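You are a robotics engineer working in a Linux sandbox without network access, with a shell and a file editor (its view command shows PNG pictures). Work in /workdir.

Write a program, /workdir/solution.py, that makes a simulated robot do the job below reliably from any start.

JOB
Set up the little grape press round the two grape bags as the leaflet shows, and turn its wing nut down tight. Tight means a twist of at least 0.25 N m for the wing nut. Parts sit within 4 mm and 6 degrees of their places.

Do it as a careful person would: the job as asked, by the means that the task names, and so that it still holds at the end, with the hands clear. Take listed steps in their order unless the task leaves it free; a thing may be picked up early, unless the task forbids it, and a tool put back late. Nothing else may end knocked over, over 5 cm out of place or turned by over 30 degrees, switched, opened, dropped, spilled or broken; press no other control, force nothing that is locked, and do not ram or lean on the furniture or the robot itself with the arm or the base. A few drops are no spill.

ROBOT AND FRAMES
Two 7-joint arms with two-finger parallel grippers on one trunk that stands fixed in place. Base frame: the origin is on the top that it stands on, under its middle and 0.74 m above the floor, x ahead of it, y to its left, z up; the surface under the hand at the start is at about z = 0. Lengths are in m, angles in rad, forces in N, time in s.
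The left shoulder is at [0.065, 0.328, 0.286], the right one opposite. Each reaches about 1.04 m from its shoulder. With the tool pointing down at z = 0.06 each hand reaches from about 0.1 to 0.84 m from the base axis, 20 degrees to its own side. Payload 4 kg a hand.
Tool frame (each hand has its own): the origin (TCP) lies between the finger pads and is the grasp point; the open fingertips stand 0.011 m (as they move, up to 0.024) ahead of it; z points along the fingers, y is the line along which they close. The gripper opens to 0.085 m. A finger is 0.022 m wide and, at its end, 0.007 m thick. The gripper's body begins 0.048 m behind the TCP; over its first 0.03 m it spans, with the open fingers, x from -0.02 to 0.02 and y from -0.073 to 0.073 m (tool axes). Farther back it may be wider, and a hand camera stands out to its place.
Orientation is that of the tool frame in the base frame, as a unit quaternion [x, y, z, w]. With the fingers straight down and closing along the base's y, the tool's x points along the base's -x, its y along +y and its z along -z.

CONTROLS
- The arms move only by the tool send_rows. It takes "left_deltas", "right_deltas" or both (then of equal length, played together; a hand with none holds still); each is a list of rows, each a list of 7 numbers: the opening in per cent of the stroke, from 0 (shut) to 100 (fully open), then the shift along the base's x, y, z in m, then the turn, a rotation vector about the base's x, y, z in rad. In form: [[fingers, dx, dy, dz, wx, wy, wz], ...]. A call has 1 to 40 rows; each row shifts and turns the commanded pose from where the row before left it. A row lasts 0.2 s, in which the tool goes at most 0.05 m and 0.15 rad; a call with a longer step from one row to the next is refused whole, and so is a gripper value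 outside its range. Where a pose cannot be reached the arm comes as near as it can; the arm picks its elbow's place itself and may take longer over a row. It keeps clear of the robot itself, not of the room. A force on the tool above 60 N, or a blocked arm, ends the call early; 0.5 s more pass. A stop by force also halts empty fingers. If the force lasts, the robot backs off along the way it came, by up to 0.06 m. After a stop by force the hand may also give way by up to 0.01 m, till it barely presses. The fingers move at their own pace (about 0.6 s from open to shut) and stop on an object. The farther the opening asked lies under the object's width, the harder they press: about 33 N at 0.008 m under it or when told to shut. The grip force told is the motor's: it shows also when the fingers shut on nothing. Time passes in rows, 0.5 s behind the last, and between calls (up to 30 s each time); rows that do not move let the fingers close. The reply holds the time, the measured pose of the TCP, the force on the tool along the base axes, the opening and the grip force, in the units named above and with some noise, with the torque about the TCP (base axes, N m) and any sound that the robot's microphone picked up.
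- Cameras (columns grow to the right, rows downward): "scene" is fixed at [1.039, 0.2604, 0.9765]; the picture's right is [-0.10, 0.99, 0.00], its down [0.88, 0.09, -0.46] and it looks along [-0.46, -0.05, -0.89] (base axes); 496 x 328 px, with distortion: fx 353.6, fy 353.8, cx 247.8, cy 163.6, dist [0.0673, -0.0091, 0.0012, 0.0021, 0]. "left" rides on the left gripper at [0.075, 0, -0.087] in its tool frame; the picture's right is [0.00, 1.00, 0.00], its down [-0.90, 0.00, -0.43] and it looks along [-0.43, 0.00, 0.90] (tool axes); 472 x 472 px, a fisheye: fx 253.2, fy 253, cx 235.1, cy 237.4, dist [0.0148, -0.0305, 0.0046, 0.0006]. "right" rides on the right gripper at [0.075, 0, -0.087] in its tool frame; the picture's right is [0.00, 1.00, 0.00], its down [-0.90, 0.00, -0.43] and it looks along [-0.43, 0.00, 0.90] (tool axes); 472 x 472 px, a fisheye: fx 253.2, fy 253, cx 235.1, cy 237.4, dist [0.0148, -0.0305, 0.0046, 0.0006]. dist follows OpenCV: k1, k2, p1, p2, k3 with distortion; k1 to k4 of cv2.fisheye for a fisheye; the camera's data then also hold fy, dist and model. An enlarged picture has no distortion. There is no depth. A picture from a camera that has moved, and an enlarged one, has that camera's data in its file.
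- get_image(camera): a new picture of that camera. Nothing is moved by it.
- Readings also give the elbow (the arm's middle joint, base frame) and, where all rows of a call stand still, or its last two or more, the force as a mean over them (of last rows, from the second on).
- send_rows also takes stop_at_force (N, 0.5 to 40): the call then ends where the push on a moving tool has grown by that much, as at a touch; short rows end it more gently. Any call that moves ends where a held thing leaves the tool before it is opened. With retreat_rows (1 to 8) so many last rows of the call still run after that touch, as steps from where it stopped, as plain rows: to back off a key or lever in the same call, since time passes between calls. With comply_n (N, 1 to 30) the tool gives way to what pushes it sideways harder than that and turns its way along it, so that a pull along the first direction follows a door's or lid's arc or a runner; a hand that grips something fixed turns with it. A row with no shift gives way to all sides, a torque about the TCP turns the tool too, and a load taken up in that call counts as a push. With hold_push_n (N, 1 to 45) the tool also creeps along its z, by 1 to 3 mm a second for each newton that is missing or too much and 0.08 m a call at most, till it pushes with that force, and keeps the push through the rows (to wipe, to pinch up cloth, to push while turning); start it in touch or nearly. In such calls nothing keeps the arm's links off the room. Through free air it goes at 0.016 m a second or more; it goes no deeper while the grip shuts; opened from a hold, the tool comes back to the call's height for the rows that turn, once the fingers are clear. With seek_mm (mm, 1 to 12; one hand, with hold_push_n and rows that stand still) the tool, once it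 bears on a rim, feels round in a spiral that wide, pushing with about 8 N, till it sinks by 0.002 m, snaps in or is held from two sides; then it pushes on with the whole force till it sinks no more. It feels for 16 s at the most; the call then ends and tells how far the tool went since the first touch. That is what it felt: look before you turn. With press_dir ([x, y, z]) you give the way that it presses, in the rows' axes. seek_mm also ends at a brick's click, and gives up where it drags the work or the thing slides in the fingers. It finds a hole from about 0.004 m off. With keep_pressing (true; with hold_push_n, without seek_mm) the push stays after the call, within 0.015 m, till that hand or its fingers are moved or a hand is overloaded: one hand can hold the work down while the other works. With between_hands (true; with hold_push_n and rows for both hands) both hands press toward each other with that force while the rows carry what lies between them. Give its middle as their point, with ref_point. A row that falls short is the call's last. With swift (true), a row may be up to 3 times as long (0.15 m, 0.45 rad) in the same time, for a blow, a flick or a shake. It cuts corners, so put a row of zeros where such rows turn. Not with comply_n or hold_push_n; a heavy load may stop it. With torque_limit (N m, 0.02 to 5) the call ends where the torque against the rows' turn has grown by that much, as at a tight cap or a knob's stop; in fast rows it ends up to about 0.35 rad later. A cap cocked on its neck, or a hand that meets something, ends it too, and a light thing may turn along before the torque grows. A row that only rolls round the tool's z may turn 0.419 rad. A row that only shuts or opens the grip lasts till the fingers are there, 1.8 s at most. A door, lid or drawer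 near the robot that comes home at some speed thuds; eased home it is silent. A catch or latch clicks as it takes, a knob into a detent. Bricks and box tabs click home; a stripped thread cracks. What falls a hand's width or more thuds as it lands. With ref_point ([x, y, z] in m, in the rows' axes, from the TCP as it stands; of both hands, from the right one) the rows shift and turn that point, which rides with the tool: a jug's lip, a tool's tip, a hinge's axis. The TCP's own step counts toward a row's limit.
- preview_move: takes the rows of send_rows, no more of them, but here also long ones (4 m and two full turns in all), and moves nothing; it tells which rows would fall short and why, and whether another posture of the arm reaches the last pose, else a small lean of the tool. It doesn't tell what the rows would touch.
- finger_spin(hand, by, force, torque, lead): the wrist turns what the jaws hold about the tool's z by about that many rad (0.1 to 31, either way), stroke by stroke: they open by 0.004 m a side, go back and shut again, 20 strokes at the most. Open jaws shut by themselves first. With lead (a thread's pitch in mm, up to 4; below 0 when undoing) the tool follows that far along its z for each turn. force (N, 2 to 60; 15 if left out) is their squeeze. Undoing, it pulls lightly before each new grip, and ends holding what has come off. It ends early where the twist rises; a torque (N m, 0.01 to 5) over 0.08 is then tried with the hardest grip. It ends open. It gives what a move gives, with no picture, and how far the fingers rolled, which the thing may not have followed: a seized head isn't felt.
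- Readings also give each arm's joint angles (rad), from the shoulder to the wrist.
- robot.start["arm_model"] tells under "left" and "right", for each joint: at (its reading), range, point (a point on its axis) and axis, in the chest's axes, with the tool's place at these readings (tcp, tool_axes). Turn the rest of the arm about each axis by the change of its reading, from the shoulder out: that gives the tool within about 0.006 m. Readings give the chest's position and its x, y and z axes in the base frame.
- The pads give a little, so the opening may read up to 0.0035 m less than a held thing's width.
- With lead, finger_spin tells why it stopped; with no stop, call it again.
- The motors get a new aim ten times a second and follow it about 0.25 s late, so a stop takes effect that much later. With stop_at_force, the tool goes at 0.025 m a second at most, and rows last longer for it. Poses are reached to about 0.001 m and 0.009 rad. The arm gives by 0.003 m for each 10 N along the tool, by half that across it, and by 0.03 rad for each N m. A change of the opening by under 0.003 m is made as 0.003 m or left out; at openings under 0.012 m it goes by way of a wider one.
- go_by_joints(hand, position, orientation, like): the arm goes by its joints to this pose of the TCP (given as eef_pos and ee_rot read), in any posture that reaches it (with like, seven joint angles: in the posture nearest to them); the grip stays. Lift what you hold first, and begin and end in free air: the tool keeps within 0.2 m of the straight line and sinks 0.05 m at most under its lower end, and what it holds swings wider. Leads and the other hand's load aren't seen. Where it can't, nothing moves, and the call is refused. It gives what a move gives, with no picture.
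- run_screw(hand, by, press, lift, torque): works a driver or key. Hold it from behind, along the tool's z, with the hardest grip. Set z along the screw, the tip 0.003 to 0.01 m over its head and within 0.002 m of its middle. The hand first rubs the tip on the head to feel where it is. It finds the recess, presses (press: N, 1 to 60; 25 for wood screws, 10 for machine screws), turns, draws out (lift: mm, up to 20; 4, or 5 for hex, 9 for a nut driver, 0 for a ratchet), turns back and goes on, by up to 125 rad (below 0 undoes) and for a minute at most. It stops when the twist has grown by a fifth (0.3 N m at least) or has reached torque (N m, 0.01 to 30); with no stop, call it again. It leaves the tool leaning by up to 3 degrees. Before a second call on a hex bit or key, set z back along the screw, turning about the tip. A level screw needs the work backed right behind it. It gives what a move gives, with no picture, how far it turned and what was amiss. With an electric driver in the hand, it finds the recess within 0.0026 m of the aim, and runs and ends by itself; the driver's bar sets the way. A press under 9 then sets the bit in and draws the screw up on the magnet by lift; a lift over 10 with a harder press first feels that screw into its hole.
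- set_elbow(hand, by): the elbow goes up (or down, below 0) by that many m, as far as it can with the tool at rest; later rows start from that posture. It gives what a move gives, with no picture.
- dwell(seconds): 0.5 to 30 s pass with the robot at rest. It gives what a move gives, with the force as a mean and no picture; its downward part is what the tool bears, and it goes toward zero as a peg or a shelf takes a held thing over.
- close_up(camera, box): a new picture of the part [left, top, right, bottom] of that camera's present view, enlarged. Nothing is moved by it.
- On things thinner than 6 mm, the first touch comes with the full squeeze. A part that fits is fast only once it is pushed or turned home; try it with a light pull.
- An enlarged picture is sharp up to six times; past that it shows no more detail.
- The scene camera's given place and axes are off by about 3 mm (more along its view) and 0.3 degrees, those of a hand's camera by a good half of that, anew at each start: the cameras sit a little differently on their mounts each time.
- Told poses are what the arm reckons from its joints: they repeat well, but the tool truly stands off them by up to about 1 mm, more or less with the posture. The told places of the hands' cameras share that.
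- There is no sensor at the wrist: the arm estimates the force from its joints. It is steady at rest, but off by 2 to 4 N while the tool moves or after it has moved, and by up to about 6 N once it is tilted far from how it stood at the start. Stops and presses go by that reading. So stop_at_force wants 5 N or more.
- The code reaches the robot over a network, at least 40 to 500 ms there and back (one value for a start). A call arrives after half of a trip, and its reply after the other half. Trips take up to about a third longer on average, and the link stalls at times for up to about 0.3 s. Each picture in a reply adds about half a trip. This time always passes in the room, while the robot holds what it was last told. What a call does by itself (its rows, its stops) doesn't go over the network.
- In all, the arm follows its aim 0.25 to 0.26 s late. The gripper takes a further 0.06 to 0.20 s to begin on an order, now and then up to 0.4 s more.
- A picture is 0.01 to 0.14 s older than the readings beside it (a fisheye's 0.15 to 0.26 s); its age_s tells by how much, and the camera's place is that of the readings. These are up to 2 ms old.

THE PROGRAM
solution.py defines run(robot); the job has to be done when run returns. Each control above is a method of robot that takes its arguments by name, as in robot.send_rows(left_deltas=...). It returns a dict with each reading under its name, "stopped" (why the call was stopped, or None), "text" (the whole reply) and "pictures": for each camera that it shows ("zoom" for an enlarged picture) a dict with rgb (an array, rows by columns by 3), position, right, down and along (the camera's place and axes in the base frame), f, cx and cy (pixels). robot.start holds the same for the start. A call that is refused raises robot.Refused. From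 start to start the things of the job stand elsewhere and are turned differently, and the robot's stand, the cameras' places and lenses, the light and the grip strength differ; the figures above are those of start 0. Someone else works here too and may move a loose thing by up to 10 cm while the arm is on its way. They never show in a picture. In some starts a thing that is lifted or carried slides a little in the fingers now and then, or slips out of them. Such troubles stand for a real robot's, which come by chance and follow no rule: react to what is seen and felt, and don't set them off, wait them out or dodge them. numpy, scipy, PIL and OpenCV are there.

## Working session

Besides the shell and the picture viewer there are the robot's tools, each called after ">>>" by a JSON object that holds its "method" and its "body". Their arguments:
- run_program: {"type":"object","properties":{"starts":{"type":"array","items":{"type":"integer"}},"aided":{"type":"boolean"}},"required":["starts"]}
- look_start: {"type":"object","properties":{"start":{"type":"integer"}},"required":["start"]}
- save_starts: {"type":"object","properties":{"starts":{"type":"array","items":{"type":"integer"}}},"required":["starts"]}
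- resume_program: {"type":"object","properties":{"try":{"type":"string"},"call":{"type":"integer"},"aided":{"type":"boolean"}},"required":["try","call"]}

Start 0 reads:
t: 0.0
left_eef_pos: [0.4236, 0.3412, 0.3079]
left_ee_rot: [-0.001, 1.0, 0.0, 0.001]
left_ft_force: [0.0, 0.0, 0.0]
left_wrist_torque: [0.0, 0.0, 0.0]
left_gripper_width: 0.0852
left_grasp_force: 0.0
left_joint angles: [2.042, -0.621, 1.449, 1.728, 0.618, 1.511, 2.478]
left_elbow: [0.1789, 0.5379, 0.632]
right_eef_pos: [0.3722, -0.0557, 0.3121]
right_ee_rot: [0.001, 1.0, 0.001, 0.0]
right_ft_force: [0.0, 0.0, 0.0]
right_wrist_torque: [0.0, 0.0, 0.0]
right_gripper_width: 0.0852
right_grasp_force: 0.0
right_joint angles: [0.574, 0.271, -0.19, 1.531, 0.051, 1.344, 2.37]
right_elbow: [0.1569, -0.274, 0.6919]
chest position: [-0.0001, 0.0, 0.2859]
chest axes: [[1.0, 0.0, 0.0], [0.0, 1.0, 0.0], [0.0, 0.0, 1.0]]
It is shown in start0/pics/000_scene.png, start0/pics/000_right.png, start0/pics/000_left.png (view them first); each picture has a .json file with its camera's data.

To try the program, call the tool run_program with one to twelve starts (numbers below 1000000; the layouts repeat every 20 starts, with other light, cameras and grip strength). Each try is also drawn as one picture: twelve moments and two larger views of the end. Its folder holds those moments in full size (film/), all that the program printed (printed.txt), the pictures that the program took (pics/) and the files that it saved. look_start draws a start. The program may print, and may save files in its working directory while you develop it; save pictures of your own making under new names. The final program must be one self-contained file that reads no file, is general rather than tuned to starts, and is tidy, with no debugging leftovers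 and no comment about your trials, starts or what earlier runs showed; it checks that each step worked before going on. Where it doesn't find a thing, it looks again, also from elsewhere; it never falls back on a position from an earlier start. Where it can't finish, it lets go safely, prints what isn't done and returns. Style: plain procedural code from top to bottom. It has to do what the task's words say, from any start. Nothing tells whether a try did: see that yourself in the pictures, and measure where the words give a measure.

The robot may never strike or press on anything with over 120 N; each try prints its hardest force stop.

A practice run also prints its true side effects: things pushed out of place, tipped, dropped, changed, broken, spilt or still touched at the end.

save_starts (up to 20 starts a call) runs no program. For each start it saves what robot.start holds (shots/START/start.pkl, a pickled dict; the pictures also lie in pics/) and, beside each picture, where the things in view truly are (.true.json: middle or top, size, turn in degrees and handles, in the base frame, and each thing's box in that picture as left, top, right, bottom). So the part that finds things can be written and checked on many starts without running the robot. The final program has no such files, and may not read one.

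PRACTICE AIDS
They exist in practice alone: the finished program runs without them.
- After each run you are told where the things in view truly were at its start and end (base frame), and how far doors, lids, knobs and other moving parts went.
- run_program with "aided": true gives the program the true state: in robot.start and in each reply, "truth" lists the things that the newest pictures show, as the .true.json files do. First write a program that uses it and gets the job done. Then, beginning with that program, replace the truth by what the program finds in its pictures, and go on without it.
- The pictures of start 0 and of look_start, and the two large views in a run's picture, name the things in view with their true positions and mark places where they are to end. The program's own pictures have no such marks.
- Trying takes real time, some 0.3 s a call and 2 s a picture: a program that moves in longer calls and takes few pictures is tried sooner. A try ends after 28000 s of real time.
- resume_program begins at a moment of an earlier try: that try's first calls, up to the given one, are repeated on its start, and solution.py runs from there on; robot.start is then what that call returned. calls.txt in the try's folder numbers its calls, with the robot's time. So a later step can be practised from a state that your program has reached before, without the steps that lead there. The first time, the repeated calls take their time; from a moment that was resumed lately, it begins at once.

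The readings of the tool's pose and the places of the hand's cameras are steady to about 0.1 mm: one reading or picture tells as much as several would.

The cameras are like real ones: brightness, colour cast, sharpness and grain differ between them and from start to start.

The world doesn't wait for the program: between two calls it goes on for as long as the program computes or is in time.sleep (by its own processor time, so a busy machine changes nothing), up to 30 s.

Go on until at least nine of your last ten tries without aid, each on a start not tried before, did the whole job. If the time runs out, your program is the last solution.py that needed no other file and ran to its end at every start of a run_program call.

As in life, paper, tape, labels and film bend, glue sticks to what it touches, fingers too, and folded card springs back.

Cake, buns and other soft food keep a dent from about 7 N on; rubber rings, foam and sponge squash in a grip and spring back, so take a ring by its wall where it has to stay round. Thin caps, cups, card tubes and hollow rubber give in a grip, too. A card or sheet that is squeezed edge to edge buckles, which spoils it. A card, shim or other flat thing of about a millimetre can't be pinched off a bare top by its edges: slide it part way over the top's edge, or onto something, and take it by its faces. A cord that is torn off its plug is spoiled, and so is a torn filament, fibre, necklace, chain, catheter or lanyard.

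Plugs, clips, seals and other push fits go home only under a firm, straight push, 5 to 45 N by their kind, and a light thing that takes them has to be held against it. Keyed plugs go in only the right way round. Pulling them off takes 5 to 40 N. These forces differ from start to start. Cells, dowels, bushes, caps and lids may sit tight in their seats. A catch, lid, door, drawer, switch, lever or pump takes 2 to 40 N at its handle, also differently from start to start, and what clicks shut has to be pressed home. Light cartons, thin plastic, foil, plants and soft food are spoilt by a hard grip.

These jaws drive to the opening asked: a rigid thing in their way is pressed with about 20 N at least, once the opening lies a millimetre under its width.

```bash
cd /workdir; ls -laR . | head -60; cat start0/pics/*.json; nproc; free -g; python3 --version
```

```text
.:
total 16
drwxr-xr-x  4 agent agent 4096 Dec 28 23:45 .
drwxr-xr-x 22 root  root  4096 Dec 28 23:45 ..
drwxr-xr-x  2 agent agent 4096 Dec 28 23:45 pics
drwxr-xr-x  3 agent agent 4096 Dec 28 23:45 start0

./pics:
total 8
drwxr-xr-x 2 agent agent 4096 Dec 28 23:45 .
drwxr-xr-x 4 agent agent 4096 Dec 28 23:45 ..

./start0:
total 12
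drwxr-xr-x 3 agent agent 4096 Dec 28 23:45 .
drwxr-xr-x 4 agent agent 4096 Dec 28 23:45 ..
drwxr-xr-x 2 agent agent 4096 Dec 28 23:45 pics

./start0/pics:
total 924
drwxr-xr-x 2 agent agent   4096 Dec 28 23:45 .
drwxr-xr-x 3 agent agent   4096 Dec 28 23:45 ..
-rw-r--r-- 1 agent agent    272 Jan  1  1970 000_left.json
-rw-r--r-- 1 agent agent 326875 Jan  1  1970 000_left.png
-rw-r--r-- 1 agent agent    274 Jan  1  1970 000_right.json
-rw-r--r-- 1 agent agent 306006 Jan  1  1970 000_right.png
-rw-r--r-- 1 agent agent    275 Jan  1  1970 000_scene.json
-rw-r--r-- 1 agent agent 287118 Jan  1  1970 000_scene.png
{"position": [0.3486, 0.3412, 0.3947], "right": [-0.0015, 1.0, -0.0015], "down": [0.9013, 0.002, 0.4332], "along": [0.4332, -0.0007, -0.9013], "f": 253.2, "cx": 235.1, "cy": 237.4, "fy": 253.0, "dist": [0.0148, -0.0305, 0.0046, 0.0006], "model": "fisheye", "age_s": 0.236}{"position": [0.2971, -0.0566, 0.3986], "right": [0.0008, 1.0, -0.0002], "down": [0.9021, -0.0007, 0.4315], "along": [0.4314, -0.0005, -0.9021], "f": 253.2, "cx": 235.1, "cy": 237.4, "fy": 253.0, "dist": [0.0148, -0.0305, 0.0046, 0.0006], "model": "fisheye", "age_s": 0.169}{"position": [1.039, 0.2604, 0.9765], "right": [-0.1007, 0.9949, 0.0], "down": [0.8827, 0.0893, -0.4613], "along": [-0.4589, -0.0464, -0.8873], "f": 353.6, "cx": 247.8, "cy": 163.6, "fy": 353.8, "dist": [0.0673, -0.0091, 0.0012, 0.0021, 0], "model": "radial", "age_s": 0.042}2
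               total        used        free      shared  buff/cache   available
Mem:               3           0           3           0           0           3
Swap:              0           0           0
Python 3.13.15
```

View /workdir/start0/pics/000_scene.png

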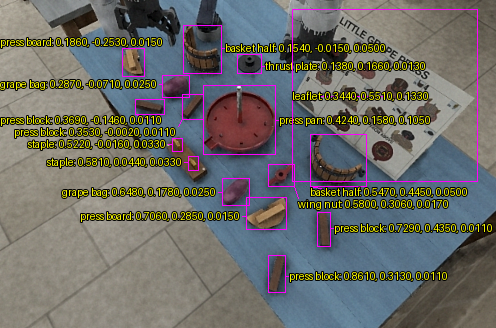

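View /workdir/start0/pics/000_right.png

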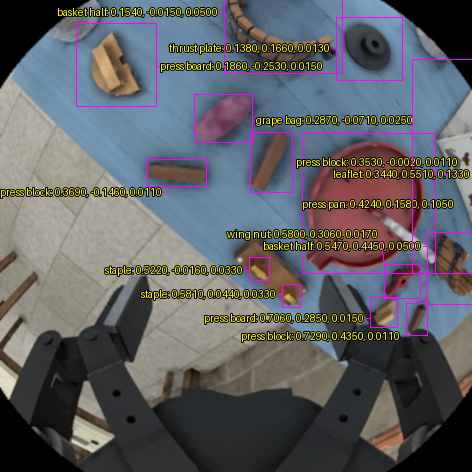

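View /workdir/start0/pics/000_left.png

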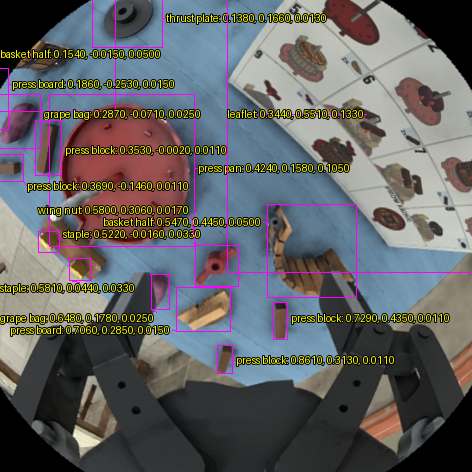

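>>> {"method": "save_starts", "body": {"starts": [0,1,2,3,4,5,6,7,8,9,10,11,12,13,14,15,16,17,18,19]}}

```text
shots/0: start.pkl, pics/000_scene.true.json, pics/000_right.true.json, pics/000_left.true.json
shots/1: start.pkl, pics/000_scene.true.json, pics/000_right.true.json, pics/000_left.true.json
shots/2: start.pkl, pics/000_scene.true.json, pics/000_right.true.json, pics/000_left.true.json
shots/3: start.pkl, pics/000_scene.true.json, pics/000_right.true.json, pics/000_left.true.json
shots/4: start.pkl, pics/000_scene.true.json, pics/000_right.true.json, pics/000_left.true.json
shots/5: start.pkl, pics/000_scene.true.json, pics/000_right.true.json, pics/000_left.true.json
shots/6: start.pkl, pics/000_scene.true.json, pics/000_right.true.json, pics/000_left.true.json
shots/7: start.pkl, pics/000_scene.true.json, pics/000_right.true.json, pics/000_left.true.json
shots/8: start.pkl, pics/000_scene.true.json, pics/000_right.true.json, pics/000_left.true.json
shots/9: start.pkl, pics/000_scene.true.json, pics/000_right.true.json, pics/000_left.true.json
shots/10: start.pkl, pics/000_scene.true.json, pics/000_right.true.json, pics/000_left.true.json
shots/11: start.pkl, pics/000_scene.true.json, pics/000_right.true.json, pics/000_left.true.json
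shots/12: start.pkl, pics/000_scene.true.json, pics/000_right.true.json, pics/000_left.true.json
shots/13: start.pkl, pics/000_scene.true.json, pics/000_right.true.json, pics/000_left.true.json
shots/14: start.pkl, pics/000_scene.true.json, pics/000_right.true.json, pics/000_left.true.json
shots/15: start.pkl, pics/000_scene.true.json, pics/000_right.true.json, pics/000_left.true.json
shots/16: start.pkl, pics/000_scene.true.json, pics/000_right.true.json, pics/000_left.true.json
shots/17: start.pkl, pics/000_scene.true.json, pics/000_right.true.json, pics/000_left.true.json
shots/18: start.pkl, pics/000_scene.true.json, pics/000_right.true.json, pics/000_left.true.json
shots/19: start.pkl, pics/000_scene.true.json, pics/000_right.true.json, pics/000_left.true.json
```

>>> {"method": "look_start", "body": {"start": 1}}

```text
t: 0.0
left_eef_pos: [0.4819, 0.2517, 0.3184]
left_ee_rot: [0.0, 1.0, -0.001, 0.001]
left_ft_force: [0.0, 0.0, 0.0]
left_wrist_torque: [0.0, 0.0, 0.0]
left_gripper_width: 0.0851
left_grasp_force: 0.0
left_joint angles: [-0.501, 0.487, -1.087, 1.452, 0.429, 1.457, 2.557]
left_elbow: [0.2242, 0.43, 0.6597]
right_eef_pos: [0.4991, -0.3355, 0.3185]
right_ee_rot: [0.0, 1.0, 0.0, 0.001]
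right_ft_force: [0.0, 0.0, 0.0]
right_wrist_torque: [0.0, 0.0, 0.0]
right_gripper_width: 0.0851
right_grasp_force: 0.0
right_joint angles: [-0.661, 0.503, -1.058, 1.419, 0.436, 1.468, 2.756]
right_elbow: [0.211, -0.459, 0.657]
chest position: [0.0, 0.0001, 0.2858]
chest axes: [[1.0, 0.0, 0.0], [0.0, 1.0, 0.0], [0.0, 0.0, 1.0]]
pictures: runs/002_start1/pics/000_scene.png, runs/002_start1/pics/000_right.png, runs/002_start1/pics/000_left.png
```

```bash
cd /workdir; cat shots/0/pics/000_scene.true.json; echo; python3 -c "
import pickle
d=pickle.load(open('shots/0/start.pkl','rb'))
for k,v in d.items():
    if k=='pictures':
        for c,p in v.items(): print(c,{a:(b.shape if hasattr(b,'shape') and b.ndim==3 else b) for a,b in p.items()})
    else: print(k,v)
"; ls shots/0/pics; pip list 2>/dev/null; which gcc g++ cc clang
```

```text
{"time_s": 0.0, "things": [{"name": "press pan", "centre": [0.424, 0.158, 0.105], "size": [0.22, 0.245, 0.209], "yaw": 49.0, "tilt": 0, "foot_top_z": [0.0, 0.209], "box": [203, 85, 275, 154]}, {"name": "basket half", "centre": [0.154, -0.015, 0.05], "size": [0.184, 0.072, 0.1], "yaw": -134.0, "tilt": 0, "foot_top_z": [0.0, 0.1], "box": [183, 25, 221, 73]}, {"name": "staple", "centre": [0.522, -0.016, 0.033], "size": [0.01, 0.034, 0.057], "yaw": 135.0, "tilt": 0, "foot_top_z": [0.004, 0.061], "box": [172, 138, 182, 151]}, {"name": "grape bag", "centre": [0.287, -0.071, 0.025], "size": [0.092, 0.042, 0.05], "yaw": 128.0, "tilt": 0, "foot_top_z": [0.0, 0.05], "box": [162, 75, 189, 97]}, {"name": "press board", "centre": [0.186, -0.253, 0.015], "size": [0.125, 0.06, 0.03], "yaw": -156.0, "tilt": 0, "foot_top_z": [0.0, 0.03], "box": [122, 48, 144, 76]}, {"name": "press block", "centre": [0.369, -0.146, 0.011], "size": [0.09, 0.022, 0.022], "yaw":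 81.0, "tilt": 0, "foot_top_z": [0.0, 0.022], "box": [135, 99, 164, 114]}, {"name": "press block", "centre": [0.353, -0.002, 0.011], "size": [0.09, 0.022, 0.022], "yaw": 156.0, "tilt": 0, "foot_top_z": [0.0, 0.022], "box": [182, 94, 203, 119]}, {"name": "basket half", "centre": [0.547, 0.445, 0.05], "size": [0.184, 0.072, 0.1], "yaw": -127.0, "tilt": 0, "foot_top_z": [0.0, 0.1], "box": [310, 134, 366, 186]}, {"name": "staple", "centre": [0.581, 0.044, 0.033], "size": [0.01, 0.034, 0.057], "yaw": 135.0, "tilt": 0, "foot_top_z": [0.004, 0.061], "box": [188, 156, 198, 170]}, {"name": "grape bag", "centre": [0.648, 0.178, 0.025], "size": [0.092, 0.042, 0.05], "yaw": 141.0, "tilt": 0, "foot_top_z": [0.0, 0.05], "box": [222, 178, 249, 205]}, {"name": "press board", "centre": [0.706, 0.285, 0.015], "size": [0.125, 0.06, 0.03], "yaw": -54.0, "tilt": 0, "foot_top_z": [0.0, 0.03], "box": [246, 197, 286, 229]}, {"name": "press block", "centre": [0.861, 0.313, 0.011], "size": [0.09, 0.022, 0.022], "yaw": -11.0, "tilt": 0, "foot_top_z": [0.0, 0.022], "box": [268, 255, 285, 292]}, {"name": "press block", "centre": [0.729, 0.435, 0.011], "size": [0.09, 0.022, 0.022], "yaw": -175.0, "tilt": 0, "foot_top_z": [0.0, 0.022], "box": [317, 212, 330, 246]}, {"name": "thrust plate", "centre": [0.138, 0.166, 0.013], "size": [0.088, 0.088, 0.026], "yaw": 132.0, "tilt": 0, "foot_top_z": [0.0, 0.026], "box": [237, 54, 261, 73]}, {"name": "wing nut", "centre": [0.58, 0.306, 0.017], "size": [0.096, 0.034, 0.034], "yaw": -44.0, "tilt": 0, "foot_top_z": [0.0, 0.034], "box": [268, 164, 294, 186]}, {"name": "leaflet", "centre": [0.344, 0.551, 0.133], "size": [0.42, 0.193, 0.265], "yaw": 49.0, "tilt": 0, "foot_top_z": [0.0, 0.265], "box": [292, 9, 477, 181]}]}
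stopped None
text t: 0.0
left_eef_pos: [0.4236, 0.3412, 0.3079]
left_ee_rot: [-0.001, 1.0, 0.0, 0.001]
left_ft_force: [0.0, 0.0, 0.0]
left_wrist_torque: [0.0, 0.0, 0.0]
left_gripper_width: 0.0852
left_grasp_force: 0.0
left_joint angles: [2.042, -0.621, 1.449, 1.728, 0.618, 1.511, 2.478]
left_elbow: [0.1789, 0.5379, 0.632]
right_eef_pos: [0.3722, -0.0557, 0.3121]
right_ee_rot: [0.001, 1.0, 0.001, 0.0]
right_ft_force: [0.0, 0.0, 0.0]
right_wrist_torque: [0.0, 0.0, 0.0]
right_gripper_width: 0.0852
right_grasp_force: 0.0
right_joint angles: [0.574, 0.271, -0.19, 1.531, 0.051, 1.344, 2.37]
right_elbow: [0.1569, -0.274, 0.6919]
chest position: [-0.0001, 0.0, 0.2859]
chest axes: [[1.0, 0.0, 0.0], [0.0, 1.0, 0.0], [0.0, 0.0, 1.0]]
t 0.0
left_eef_pos [0.4236, 0.3412, 0.3079]
left_ee_rot [-0.001, 1.0, 0.0, 0.001]
left_ft_force [0.0, 0.0, 0.0]
left_wrist_torque [0.0, 0.0, 0.0]
left_gripper_width 0.0852
left_grasp_force 0.0
left_joint angles [2.042, -0.621, 1.449, 1.728, 0.618, 1.511, 2.478]
left_elbow [0.1789, 0.5379, 0.632]
right_eef_pos [0.3722, -0.0557, 0.3121]
right_ee_rot [0.001, 1.0, 0.001, 0.0]
right_ft_force [0.0, 0.0, 0.0]
right_wrist_torque [0.0, 0.0, 0.0]
right_gripper_width 0.0852
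right_grasp_force 0.0
right_joint angles [0.574, 0.271, -0.19, 1.531, 0.051, 1.344, 2.37]
right_elbow [0.1569, -0.274, 0.6919]
chest position [-0.0001, 0.0, 0.2859]
chest axes [[1.0, 0.0, 0.0], [0.0, 1.0, 0.0], [0.0, 0.0, 1.0]]
scene {'position': array([1.039 , 0.2604, 0.9765]), 'right': array([-0.1007,  0.9949,  0.    ]), 'down': array([ 0.8827,  0.0893, -0.4613]), 'along': array([-0.4589, -0.0464, -0.8873]), 'f': 353.6, 'cx': 247.8, 'cy': 163.6, 'fy': 353.8, 'dist': array([ 0.0673, -0.0091,  0.0012,  0.0021,  0.    ]), 'model': 'radial', 'age_s': 0.042, 'rgb': (328, 496, 3)}
right {'position': array([ 0.2971, -0.0566,  0.3986]), 'right': array([ 8.e-04,  1.e+00, -2.e-04]), 'down': array([ 9.021e-01, -7.000e-04,  4.315e-01]), 'along': array([ 4.314e-01, -5.000e-04, -9.021e-01]), 'f': 253.2, 'cx': 235.1, 'cy': 237.4, 'fy': 253.0, 'dist': array([ 0.0148, -0.0305,  0.0046,  0.0006]), 'model': 'fisheye', 'age_s': 0.169, 'rgb': (472, 472, 3)}
left {'position': array([0.3486, 0.3412, 0.3947]), 'right': array([-0.0015,  1.    , -0.0015]), 'down': array([0.9013, 0.002 , 0.4332]), 'along': array([ 4.332e-01, -7.000e-04, -9.013e-01]), 'f': 253.2, 'cx': 235.1, 'cy': 237.4, 'fy': 253.0, 'dist': array([ 0.0148, -0.0305,  0.0046,  0.0006]), 'model': 'fisheye', 'age_s': 0.236, 'rgb': (472, 472, 3)}
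arm_model {'left': {'at': [2.04221, -0.62046, 1.44897, 1.7277, 0.6175, 1.51198, 2.47924], 'range': [[-3.05433, 3.05433], [-2.19911, 2.19911], [-3.05433, 3.05433], [0.03491, 2.53073], [-3.05433, 3.05433], [-2.04204, 2.04204], [-3.05433, 3.05433]], 'point': [[0.06, 0.33, -0.1283], [0.0648, 0.3276, 0.0], [0.126, 0.4337, 0.1712], [0.1785, 0.5384, 0.346], [0.3397, 0.4064, 0.3378], [0.4231, 0.3413, 0.3317], [0.4233, 0.3412, 0.1642]], 'axis': [[0.0, 0.0, -1.0], [0.891, -0.4541, 0.0], [0.264, 0.5181, 0.8136], [0.4749, 0.6644, -0.5772], [0.788, -0.6131, -0.0573], [0.6141, 0.7892, 0.0012], [0.0019, 0.0, -1.0]], 'slides': [False, False, False, False, False, False, False], 'tcp': [0.4236, 0.3412, 0.0222], 'tool_axes': [[-1.0, -0.0011, -0.0019], [-0.0011, 1.0, 0.0], [0.0019, 0.0, -1.0]]}, 'right': {'at': [0.57421, 0.27122, -0.19024, 1.5303, 0.05131, 1.34425, 2.37086], 'range': [[-3.05433, 3.05433], [-2.19911, 2.19911], [-3.05433, 3.05433], [0.03491, 2.53073], [-3.05433, 3.05433], [-2.04204, 2.04204], [-3.05433, 3.05433]], 'point': [[0.06, -0.33, -0.1283], [0.0629, -0.3345, 0.0], [0.1137, -0.3093, 0.2027], [0.1566, -0.274, 0.4057], [0.2982, -0.1281, 0.3594], [0.3722, -0.0561, 0.3357], [0.3721, -0.0558, 0.1683]], 'axis': [[0.0, 0.0, 1.0], [-0.5432, 0.8396, 0.0], [-0.2249, -0.1455, -0.9635], [-0.6864, 0.7255, 0.0507], [-0.7001, -0.678, 0.2238], [-0.6956, 0.7185, 0.0007], [-0.0001, -0.001, 1.0]], 'slides': [False, False, False, False, False, False, False], 'tcp': [0.3722, -0.0557, 0.0262], 'tool_axes': [[-1.0, 0.0015, -0.0001], [0.0015, 1.0, 0.001], [0.0001, 0.001, -1.0]]}}
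000_left.json
000_left.png
000_left.true.json
000_right.json
000_right.png
000_right.true.json
000_scene.json
000_scene.png
000_scene.true.jsonwhich: no gcc in (/usr/local/sbin:/usr/local/bin:/usr/sbin:/usr/bin:/sbin:/bin)
which: no g++ in (/usr/local/sbin:/usr/local/bin:/usr/sbin:/usr/bin:/sbin:/bin)
which: no cc in (/usr/local/sbin:/usr/local/bin:/usr/sbin:/usr/bin:/sbin:/bin)
which: no clang in (/usr/local/sbin:/usr/local/bin:/usr/sbin:/usr/bin:/sbin:/bin)
```

```bash
cd /workdir; mkdir -p v; python3 -c "
from PIL import Image
for k in range(0,20,6):
    M=Image.new('RGB',(496*2*1,328*3))
    for i in range(6):
        if k+i<20: M.paste(Image.open(f'shots/{k+i}/pics/000_scene.png'),((i%2)*496,(i//2)*328))
    M=M.resize((M.width*3//2,M.height*3//2),Image.LANCZOS)
    M.save(f'v/m{k}.png')
"
```

```text
(no output)
```

View /workdir/v/m0.png

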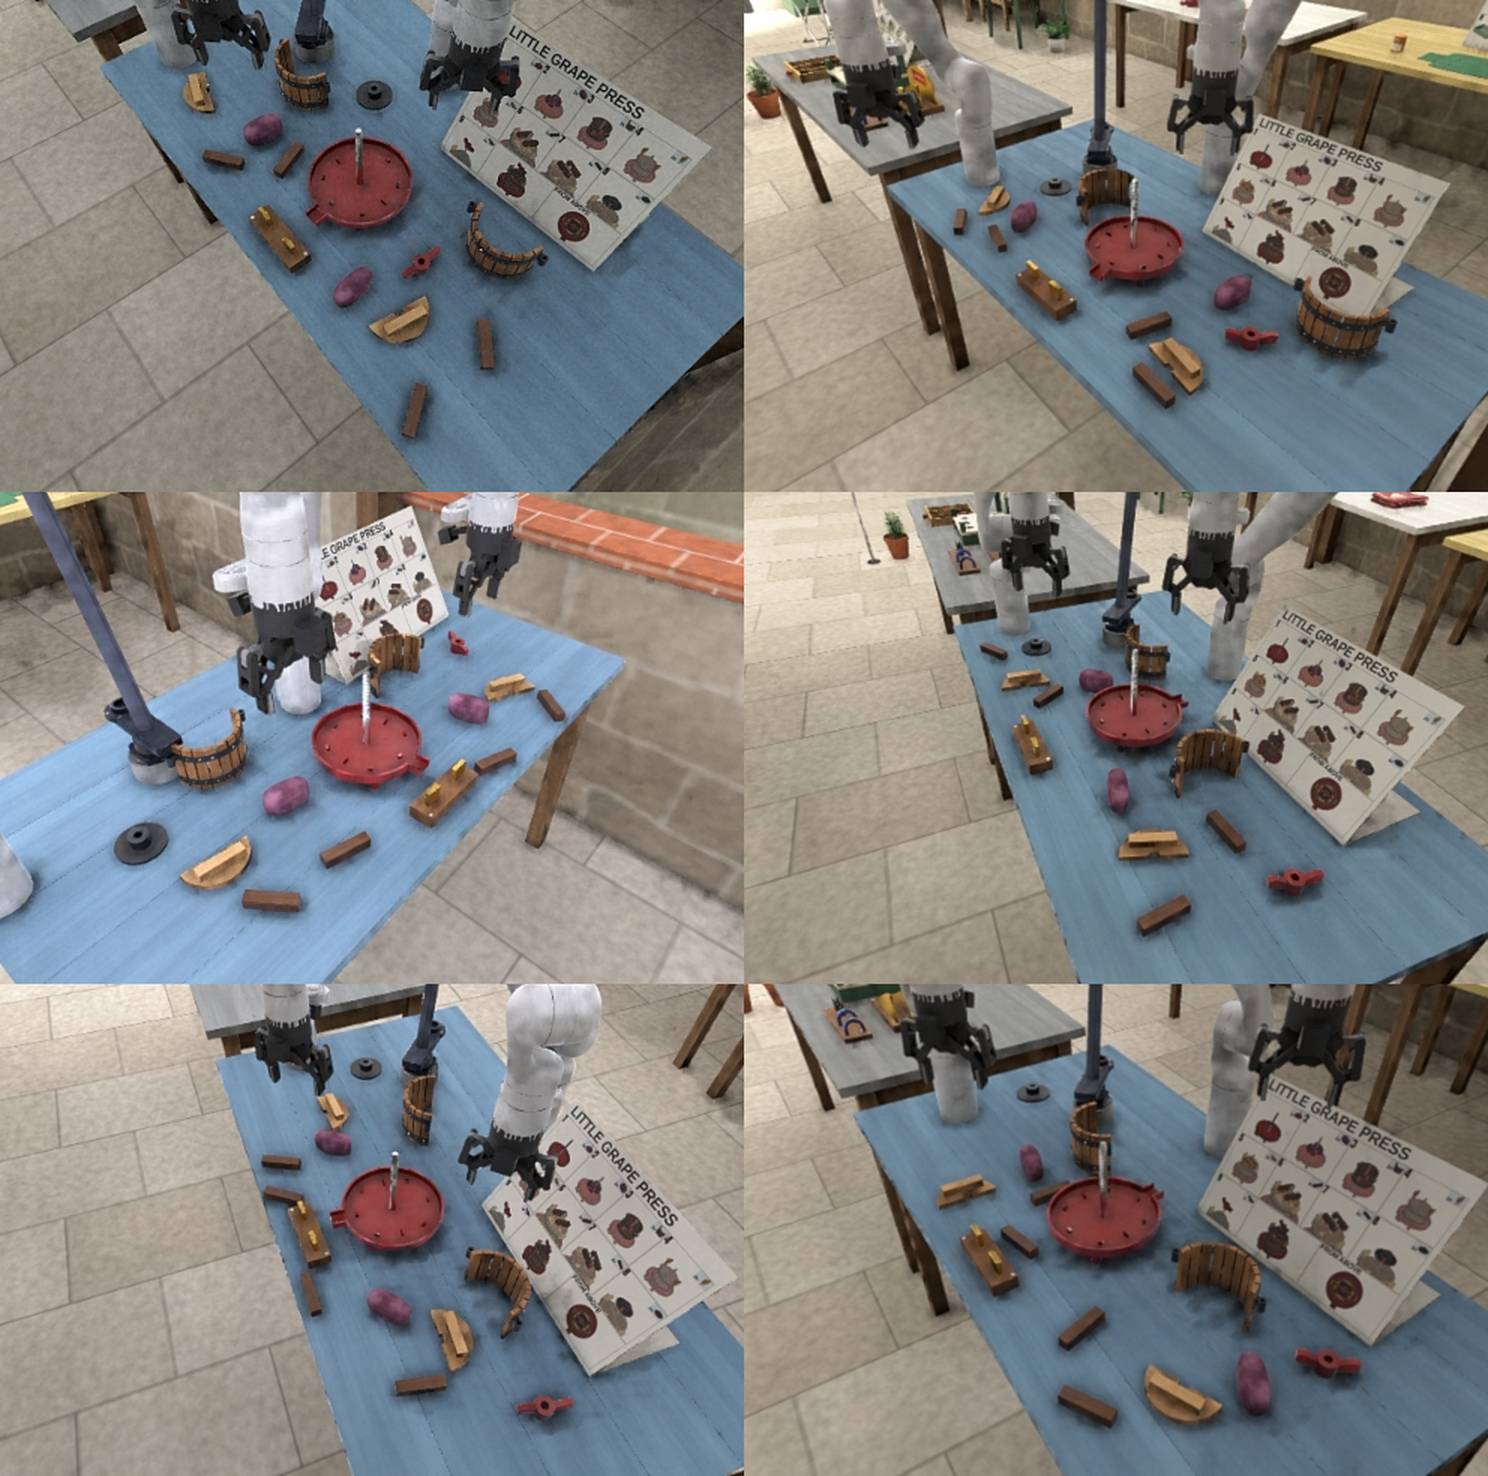

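View /workdir/v/m6.png

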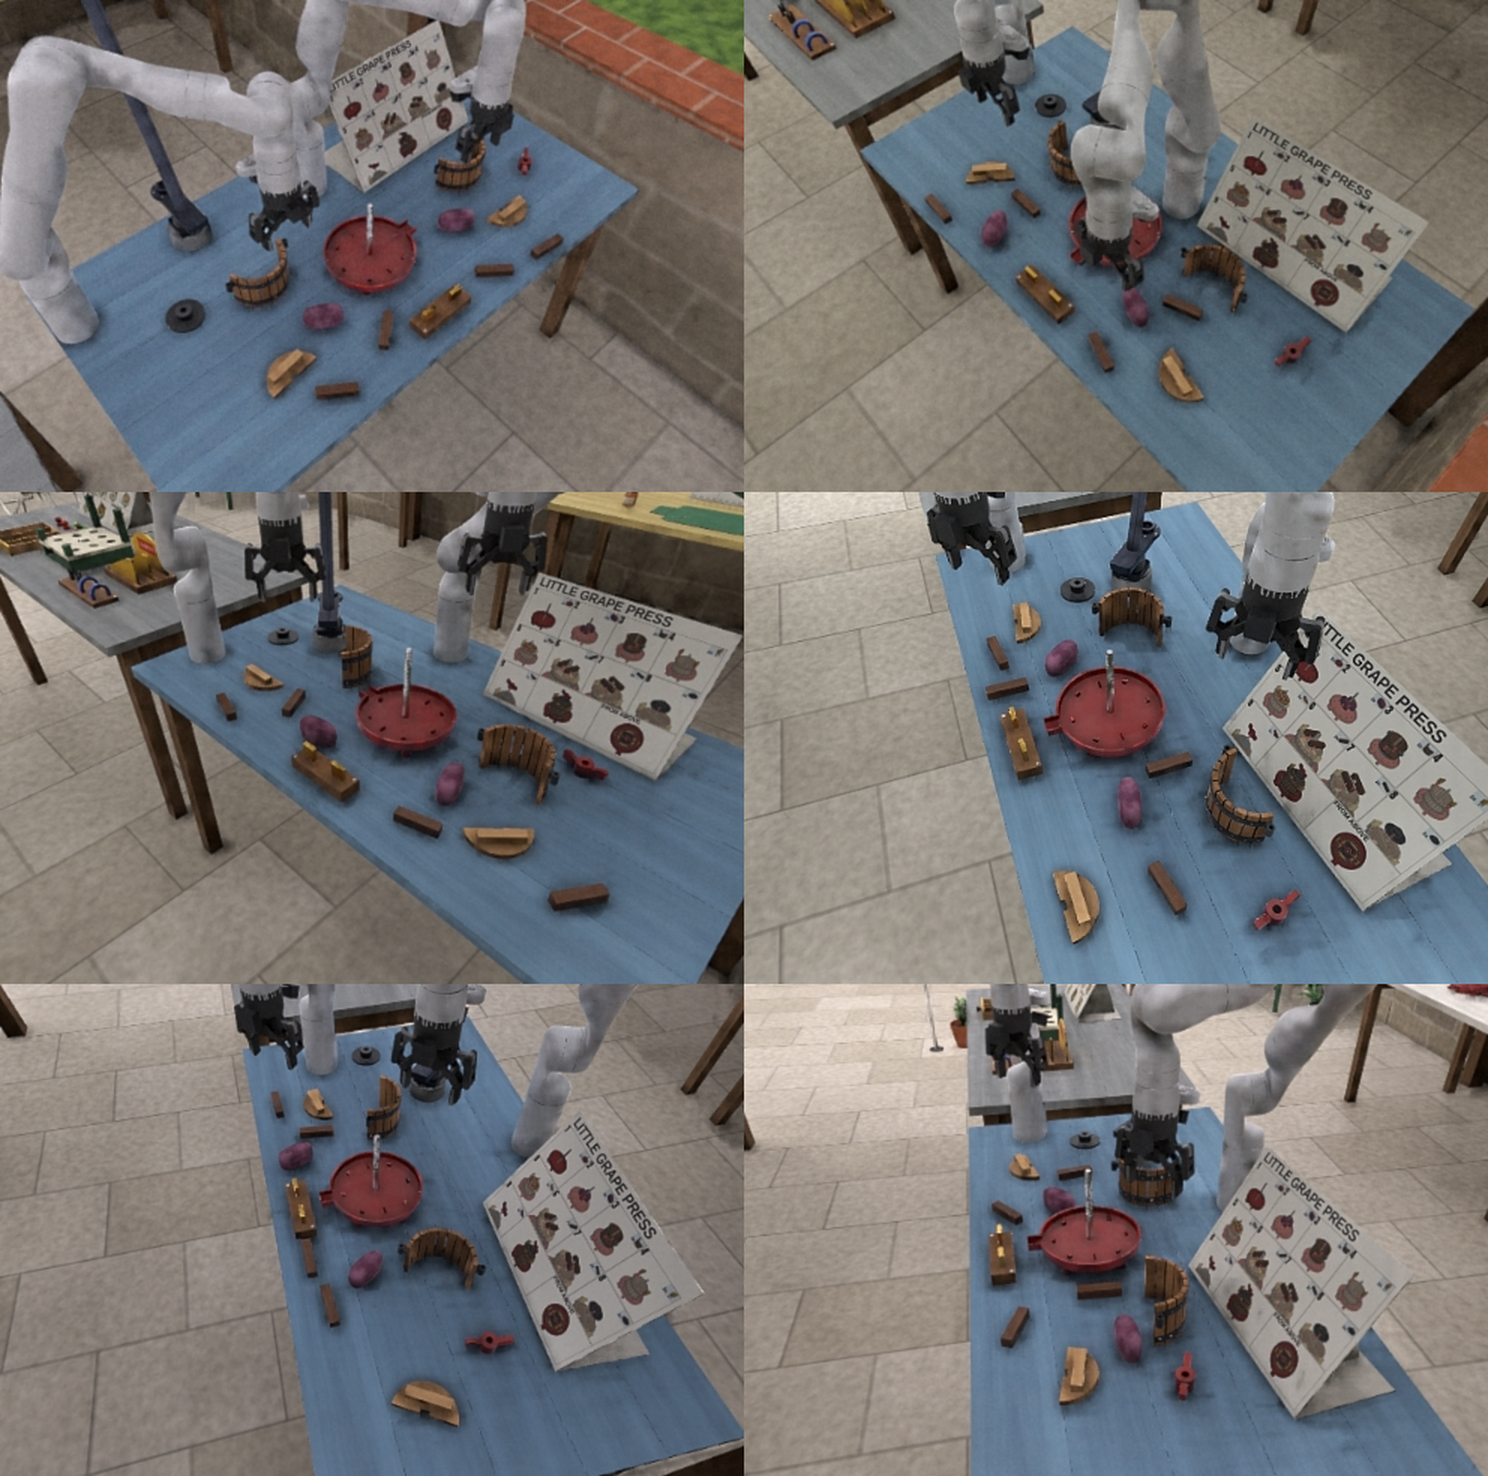

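View /workdir/v/m12.png

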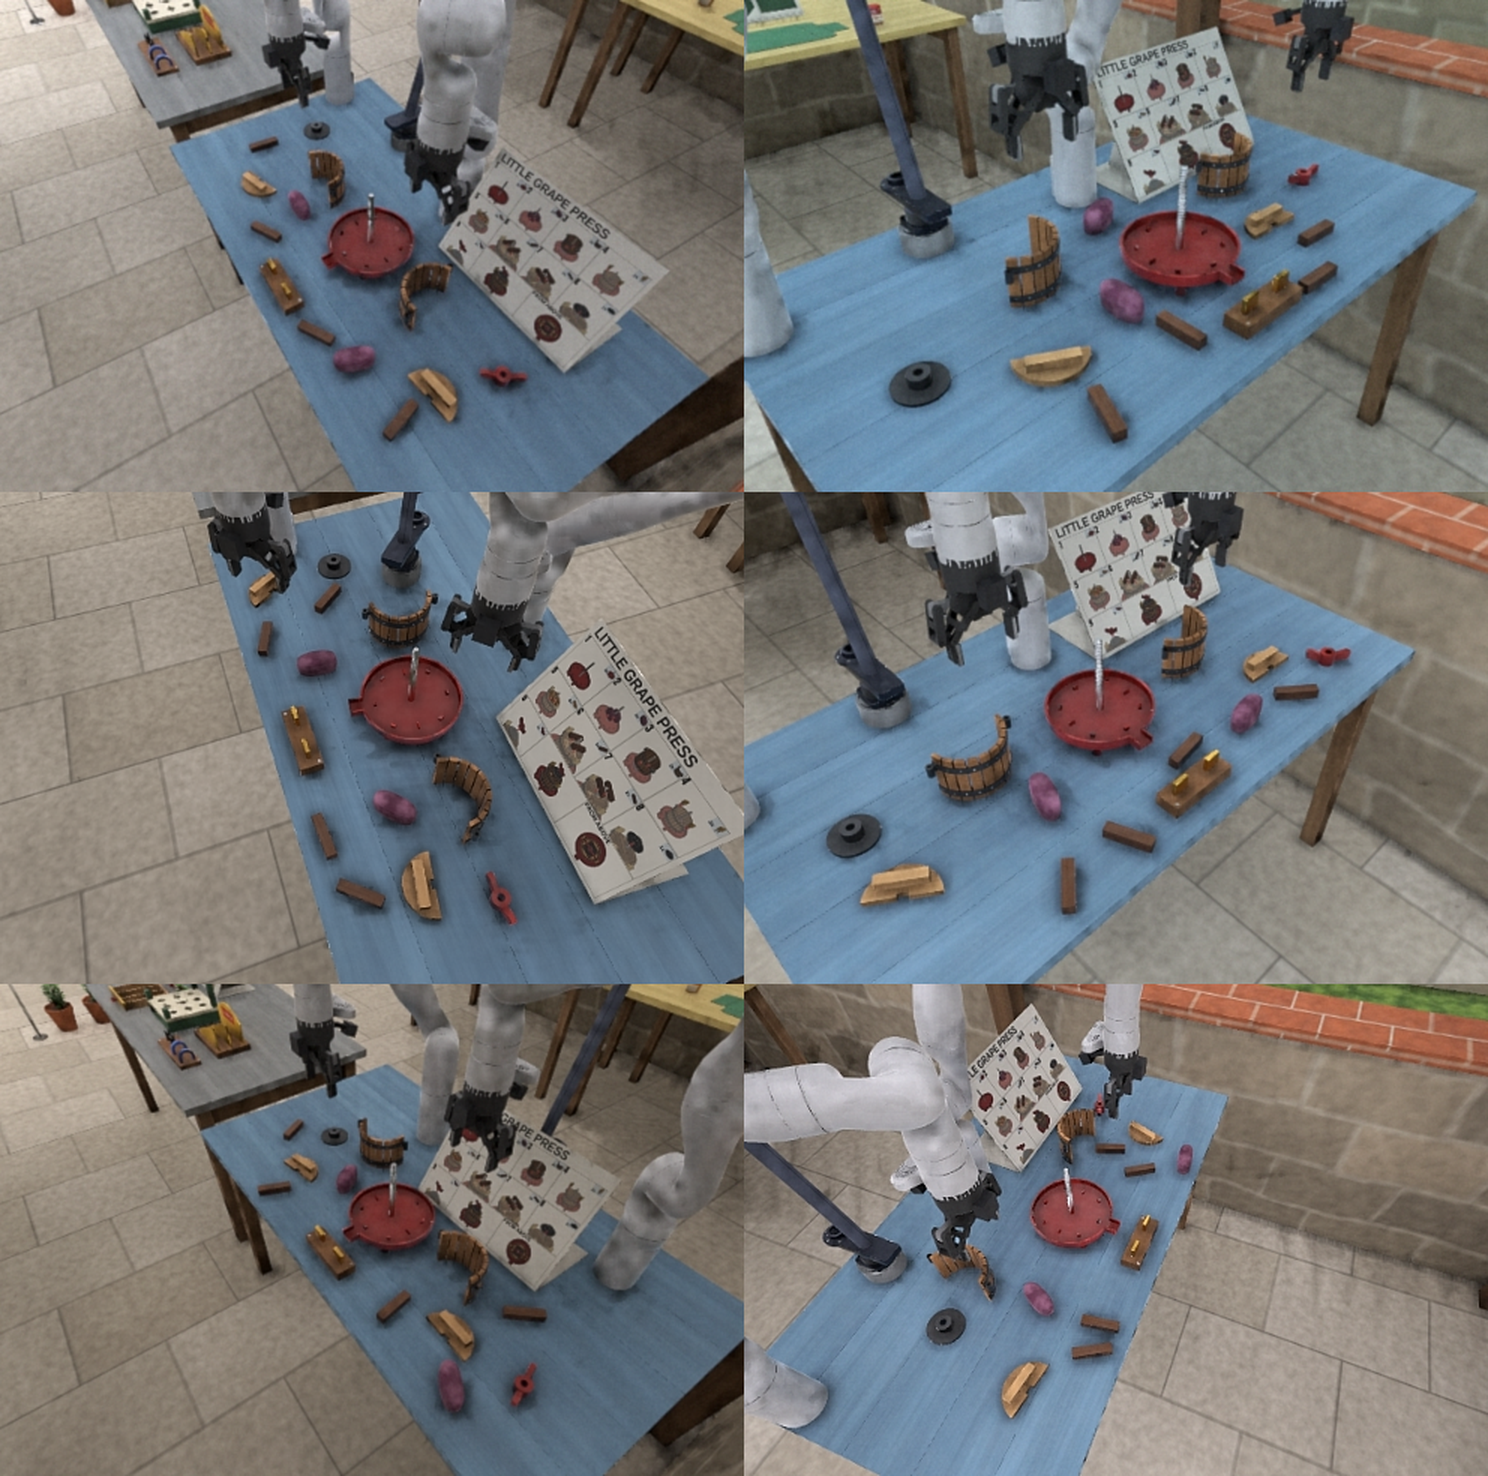

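```bash
cd /workdir; cat > solution.py <<'EOF'
import numpy as np, pickle
from scipy.spatial.transform import Rotation as Rot
from PIL import Image
def run(robot):
    st=robot.start
    T={t['name']:t for t in st['truth']} if isinstance(st['truth'],list) else None
    print(type(st['truth']), st['truth'])
    lf=T['leaflet']
    yaw=np.radians(lf['yaw']); c=np.array(lf['centre'])
    n=np.array([np.sin(yaw),-np.cos(yaw),0]); u=np.array([np.cos(yaw),np.sin(yaw),0])
    tilt=np.radians(33)
    nn=n*np.cos(tilt)+np.array([0,0,np.sin(tilt)])
    along=-nn; right=u; down=np.cross(along,right)
    Rc=np.stack([right,down,along],1)
    Ct=np.stack([[0,1,0],[-0.9,0,-0.43],[-0.43,0,0.9]],1); Ct=Ct/np.linalg.norm(Ct,axis=0)
    R=Rc@Ct.T
    cam=c+nn*0.33
    p=cam-R@np.array([0.075,0,-0.087])
    print(p)
    r=robot.send_rows(right_deltas=[[100,0,-0.03,0.01,0,0,0]]*8)
    print(r['text'])
    r=robot.go_by_joints(hand='left',position=list(p),orientation=list(Rot.from_matrix(R).as_quat()))
    print(r['text'])
    r=robot.get_image(camera='left')
    print(r.keys(), r['text'])
    W=100
    for y in (110,195,280):
        for x in (75,155,235,315):
            r=robot.close_up(camera='left',box=[x-8,y-8,x+88,y+88])
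    z=r['pictures']['zoom']; print({k:(v.shape if k=='rgb' else v) for k,v in z.items()}); print(r['text'])
EOF
```

```text
(no output)
```

>>> {"method": "run_program", "body": {"starts": [0], "aided": true}}

```text
start 0: the program crashed; ended at 3 s after 2 calls; force stops 0; side effects: none; picture: runs/003_start0/film.png
truly, at the start (base frame, m): press pan middle [0.424, 0.158, 0.105], turned 49.0 degrees; basket half middle [0.154, -0.015, 0.05], turned -134.0 degrees; staple middle [0.522, -0.016, 0.033], turned 135.0 degrees; grape bag middle [0.287, -0.071, 0.025], turned 128.0 degrees; press board middle [0.186, -0.253, 0.015], turned -156.0 degrees; press block middle [0.369, -0.146, 0.011], turned 81.0 degrees; press block middle [0.353, -0.002, 0.011], turned 156.0 degrees; basket half middle [0.547, 0.445, 0.05], turned -127.0 degrees; staple middle [0.581, 0.044, 0.033], turned 135.0 degrees; grape bag middle [0.648, 0.178, 0.025], turned 141.0 degrees; press board middle [0.706, 0.285, 0.015], turned -54.0 degrees; press block middle [0.861, 0.313, 0.011], turned -11.0 degrees; press block middle [0.729, 0.435, 0.011], turned -175.0 degrees; thrust plate middle [0.138, 0.166, 0.013], turned 132.0 degrees; wing nut middle [0.58, 0.306, 0.017], turned -44.0 degrees; leaflet middle [0.344, 0.551, 0.133], turned 49.0 degrees
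truly, at the end (base frame, m): press pan middle [0.424, 0.158, 0.105], turned 49.0 degrees; basket half middle [0.154, -0.015, 0.05], turned -134.0 degrees; staple middle [0.522, -0.016, 0.033], turned 135.0 degrees; grape bag middle [0.287, -0.071, 0.025], turned 128.0 degrees; press board middle [0.186, -0.253, 0.015], turned -156.0 degrees; press block middle [0.369, -0.146, 0.011], turned 81.0 degrees; press block middle [0.353, -0.002, 0.011], turned 156.0 degrees; basket half middle [0.547, 0.445, 0.05], turned -127.0 degrees; staple middle [0.581, 0.044, 0.033], turned 135.0 degrees; grape bag middle [0.648, 0.178, 0.025], turned 141.0 degrees; press board middle [0.706, 0.285, 0.015], turned -54.0 degrees; press block middle [0.861, 0.313, 0.011], turned -11.0 degrees; press block middle [0.729, 0.435, 0.011], turned -175.0 degrees; thrust plate middle [0.138, 0.166, 0.013], turned 132.0 degrees; wing nut middle [0.58, 0.306, 0.017], turned -44.0 degrees; leaflet middle [0.344, 0.551, 0.133], turned 49.0 degrees
7], 'yaw': 135.0, 'tilt': 0, 'foot_top_z': [0.004, 0.061]}, {'name': 'grape bag', 'centre': [0.648, 0.178, 0.025], 'size': [0.092, 0.042, 0.05], 'yaw': 141.0, 'tilt': 0, 'foot_top_z': [0.0, 0.05]}, {'name': 'press board', 'centre': [0.706, 0.285, 0.015], 'size': [0.125, 0.06, 0.03], 'yaw': -54.0, 'tilt': 0, 'foot_top_z': [0.0, 0.03]}, {'name': 'press block', 'centre': [0.861, 0.313, 0.011], 'size': [0.09, 0.022, 0.022], 'yaw': -11.0, 'tilt': 0, 'foot_top_z': [0.0, 0.022]}, {'name': 'press block', 'centre': [0.729, 0.435, 0.011], 'size': [0.09, 0.022, 0.022], 'yaw': -175.0, 'tilt': 0, 'foot_top_z': [0.0, 0.022]}, {'name': 'thrust plate', 'centre': [0.138, 0.166, 0.013], 'size': [0.088, 0.088, 0.026], 'yaw': 132.0, 'tilt': 0, 'foot_top_z': [0.0, 0.026]},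 {'name': 'wing nut', 'centre': [0.58, 0.306, 0.017], 'size': [0.096, 0.034, 0.034], 'yaw': -44.0, 'tilt': 0, 'foot_top_z': [0.0, 0.034]}, {'name': 'leaflet', 'centre': [0.344, 0.551, 0.133], 'size': [0.42, 0.193, 0.265], 'yaw': 49.0, 'tilt': 0, 'foot_top_z': [0.0, 0.265]}]
[0.49512234 0.41963135 0.22706672]
t: 2.4
left_eef_pos: [0.4236, 0.3411, 0.3078]
left_ee_rot: [-0.001, 1.0, 0.0, 0.001]
left_ft_force: [-0.1, 0.2, 0.1]
left_wrist_torque: [-0.02, -0.02, 0.0]
left_gripper_width: 0.0852
left_grasp_force: 0.0
left_joint angles: [2.042, -0.621, 1.449, 1.728, 0.618, 1.511, 2.478]
left_elbow: [0.1789, 0.5379, 0.632]
right_eef_pos: [0.3715, -0.2962, 0.3922]
right_ee_rot: [0.001, 1.0, 0.002, 0.0]
right_ft_force: [0.3, 0.7, 0.2]
right_wrist_torque: [-0.01, 0.02, -0.06]
right_gripper_width: 0.0852
right_grasp_force: 0.1
right_joint angles: [0.145, -0.003, 0.044, 1.59, -0.003, 1.553, 3.039]
right_elbow: [0.0589, -0.3359, 0.7069]
right joints allow a turn about the tool's z of: [6.109, 0.0]
chest position: [-0.0001, 0.0, 0.2859]
chest axes: [[1.0, -0.0001, 0.0], [0.0001, 1.0, 0.0], [0.0, 0.0, 1.0]]
Traceback (most recent call last):
  File "solution.py", line 22, in run
    r=robot.go_by_joints(hand='left',position=list(p),orientation=list(Rot.from_matrix(R).as_quat()))
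Refused: it found no way there; nothing moved
```

```bash
cd /workdir; cat > solution.py <<'EOF'
import numpy as np, pickle
from scipy.spatial.transform import Rotation as Rot
from PIL import Image
def run(robot):
    r=robot.send_rows(left_deltas=[[100,0,-0.02,0.01,0,0,0]]*8,right_deltas=[[100,0,-0.02,0.01,0,0,0]]*8)
    print(r.keys())
    for box in ([330,75,410,155],[395,90,475,170],[300,115,380,195],[365,135,445,215],[215,110,305,200]):
        r=robot.close_up(camera='scene',box=box)
    z=r['pictures']['zoom']; print({k:(v.shape if k=='rgb' else v) for k,v in z.items()}); print(r['text'])
EOF
```

```text
(no output)
```

>>> {"method": "run_program", "body": {"starts": [1]}}

```text
start 1: the program ran to its end; ended at 4 s after 6 calls; force stops 0; side effects: none; picture: runs/004_start1/film.png
truly, at the start (base frame, m): press pan middle [0.423, 0.113, 0.105], turned 57.0 degrees; basket half middle [0.203, 0.019, 0.05], turned 135.0 degrees; staple middle [0.522, -0.086, 0.033], turned 135.0 degrees; grape bag middle [0.285, -0.16, 0.025], turned -20.0 degrees; press board middle [0.19, -0.254, 0.015], turned -3.0 degrees; press block middle [0.363, -0.208, 0.011], turned 30.0 degrees; press block middle [0.298, -0.319, 0.011], turned 11.0 degrees; basket half middle [0.633, 0.495, 0.05], turned -127.0 degrees; staple middle [0.581, -0.027, 0.033], turned 135.0 degrees; grape bag middle [0.536, 0.329, 0.025], turned 130.0 degrees; press board middle [0.716, 0.223, 0.015], turned 36.0 degrees; press block middle [0.63, 0.162, 0.011], turned 120.0 degrees; press block middle [0.774, 0.174, 0.011], turned 41.0 degrees; thrust plate middle [0.097, -0.115, 0.013], turned -155.0 degrees; wing nut middle [0.654, 0.35, 0.017], turned -92.0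 degrees; leaflet middle [0.373, 0.495, 0.133], turned 43.0 degrees
truly, at the end (base frame, m): press pan middle [0.423, 0.113, 0.105], turned 57.0 degrees; basket half middle [0.203, 0.019, 0.05], turned 135.0 degrees; staple middle [0.522, -0.086, 0.033], turned 135.0 degrees; grape bag middle [0.285, -0.16, 0.025], turned -20.0 degrees; press board middle [0.19, -0.254, 0.015], turned -3.0 degrees; press block middle [0.363, -0.208, 0.011], turned 30.0 degrees; press block middle [0.298, -0.319, 0.011], turned 11.0 degrees; basket half middle [0.633, 0.495, 0.05], turned -127.0 degrees; staple middle [0.581, -0.027, 0.033], turned 135.0 degrees; grape bag middle [0.536, 0.329, 0.025], turned 130.0 degrees; press board middle [0.716, 0.223, 0.015], turned 36.0 degrees; press block middle [0.63, 0.162, 0.011], turned 120.0 degrees; press block middle [0.774, 0.174, 0.011], turned 41.0 degrees; thrust plate middle [0.097, -0.115, 0.013], turned -155.0 degrees; wing nut middle [0.654, 0.35, 0.017], turned -92.0 degrees
dict_keys(['stopped', 'text', 't', 'left_eef_pos', 'left_ee_rot', 'left_ft_force', 'left_wrist_torque', 'left_gripper_width', 'left_grasp_force', 'left_joint angles', 'left_elbow', 'right_eef_pos', 'right_ee_rot', 'right_ft_force', 'right_wrist_torque', 'right_gripper_width', 'right_grasp_force', 'right_joint angles', 'right_elbow', "left joints allow a turn about the tool's z of", "right joints allow a turn about the tool's z of", 'chest position', 'chest axes', 'pictures'])
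{'position': array([1.398 , 0.1578, 0.7533]), 'right': array([-0.0821,  0.9966,  0.    ]), 'down': array([ 0.5805,  0.0478, -0.8128]), 'along': array([-0.8101, -0.0667, -0.5825]), 'f': 1294.0, 'cx': 204.0, 'cy': 193.1, 'age_s': 0.027, 'rgb': (324, 496, 3)}
3.61 times; it has an f, cx and cy of its own
```

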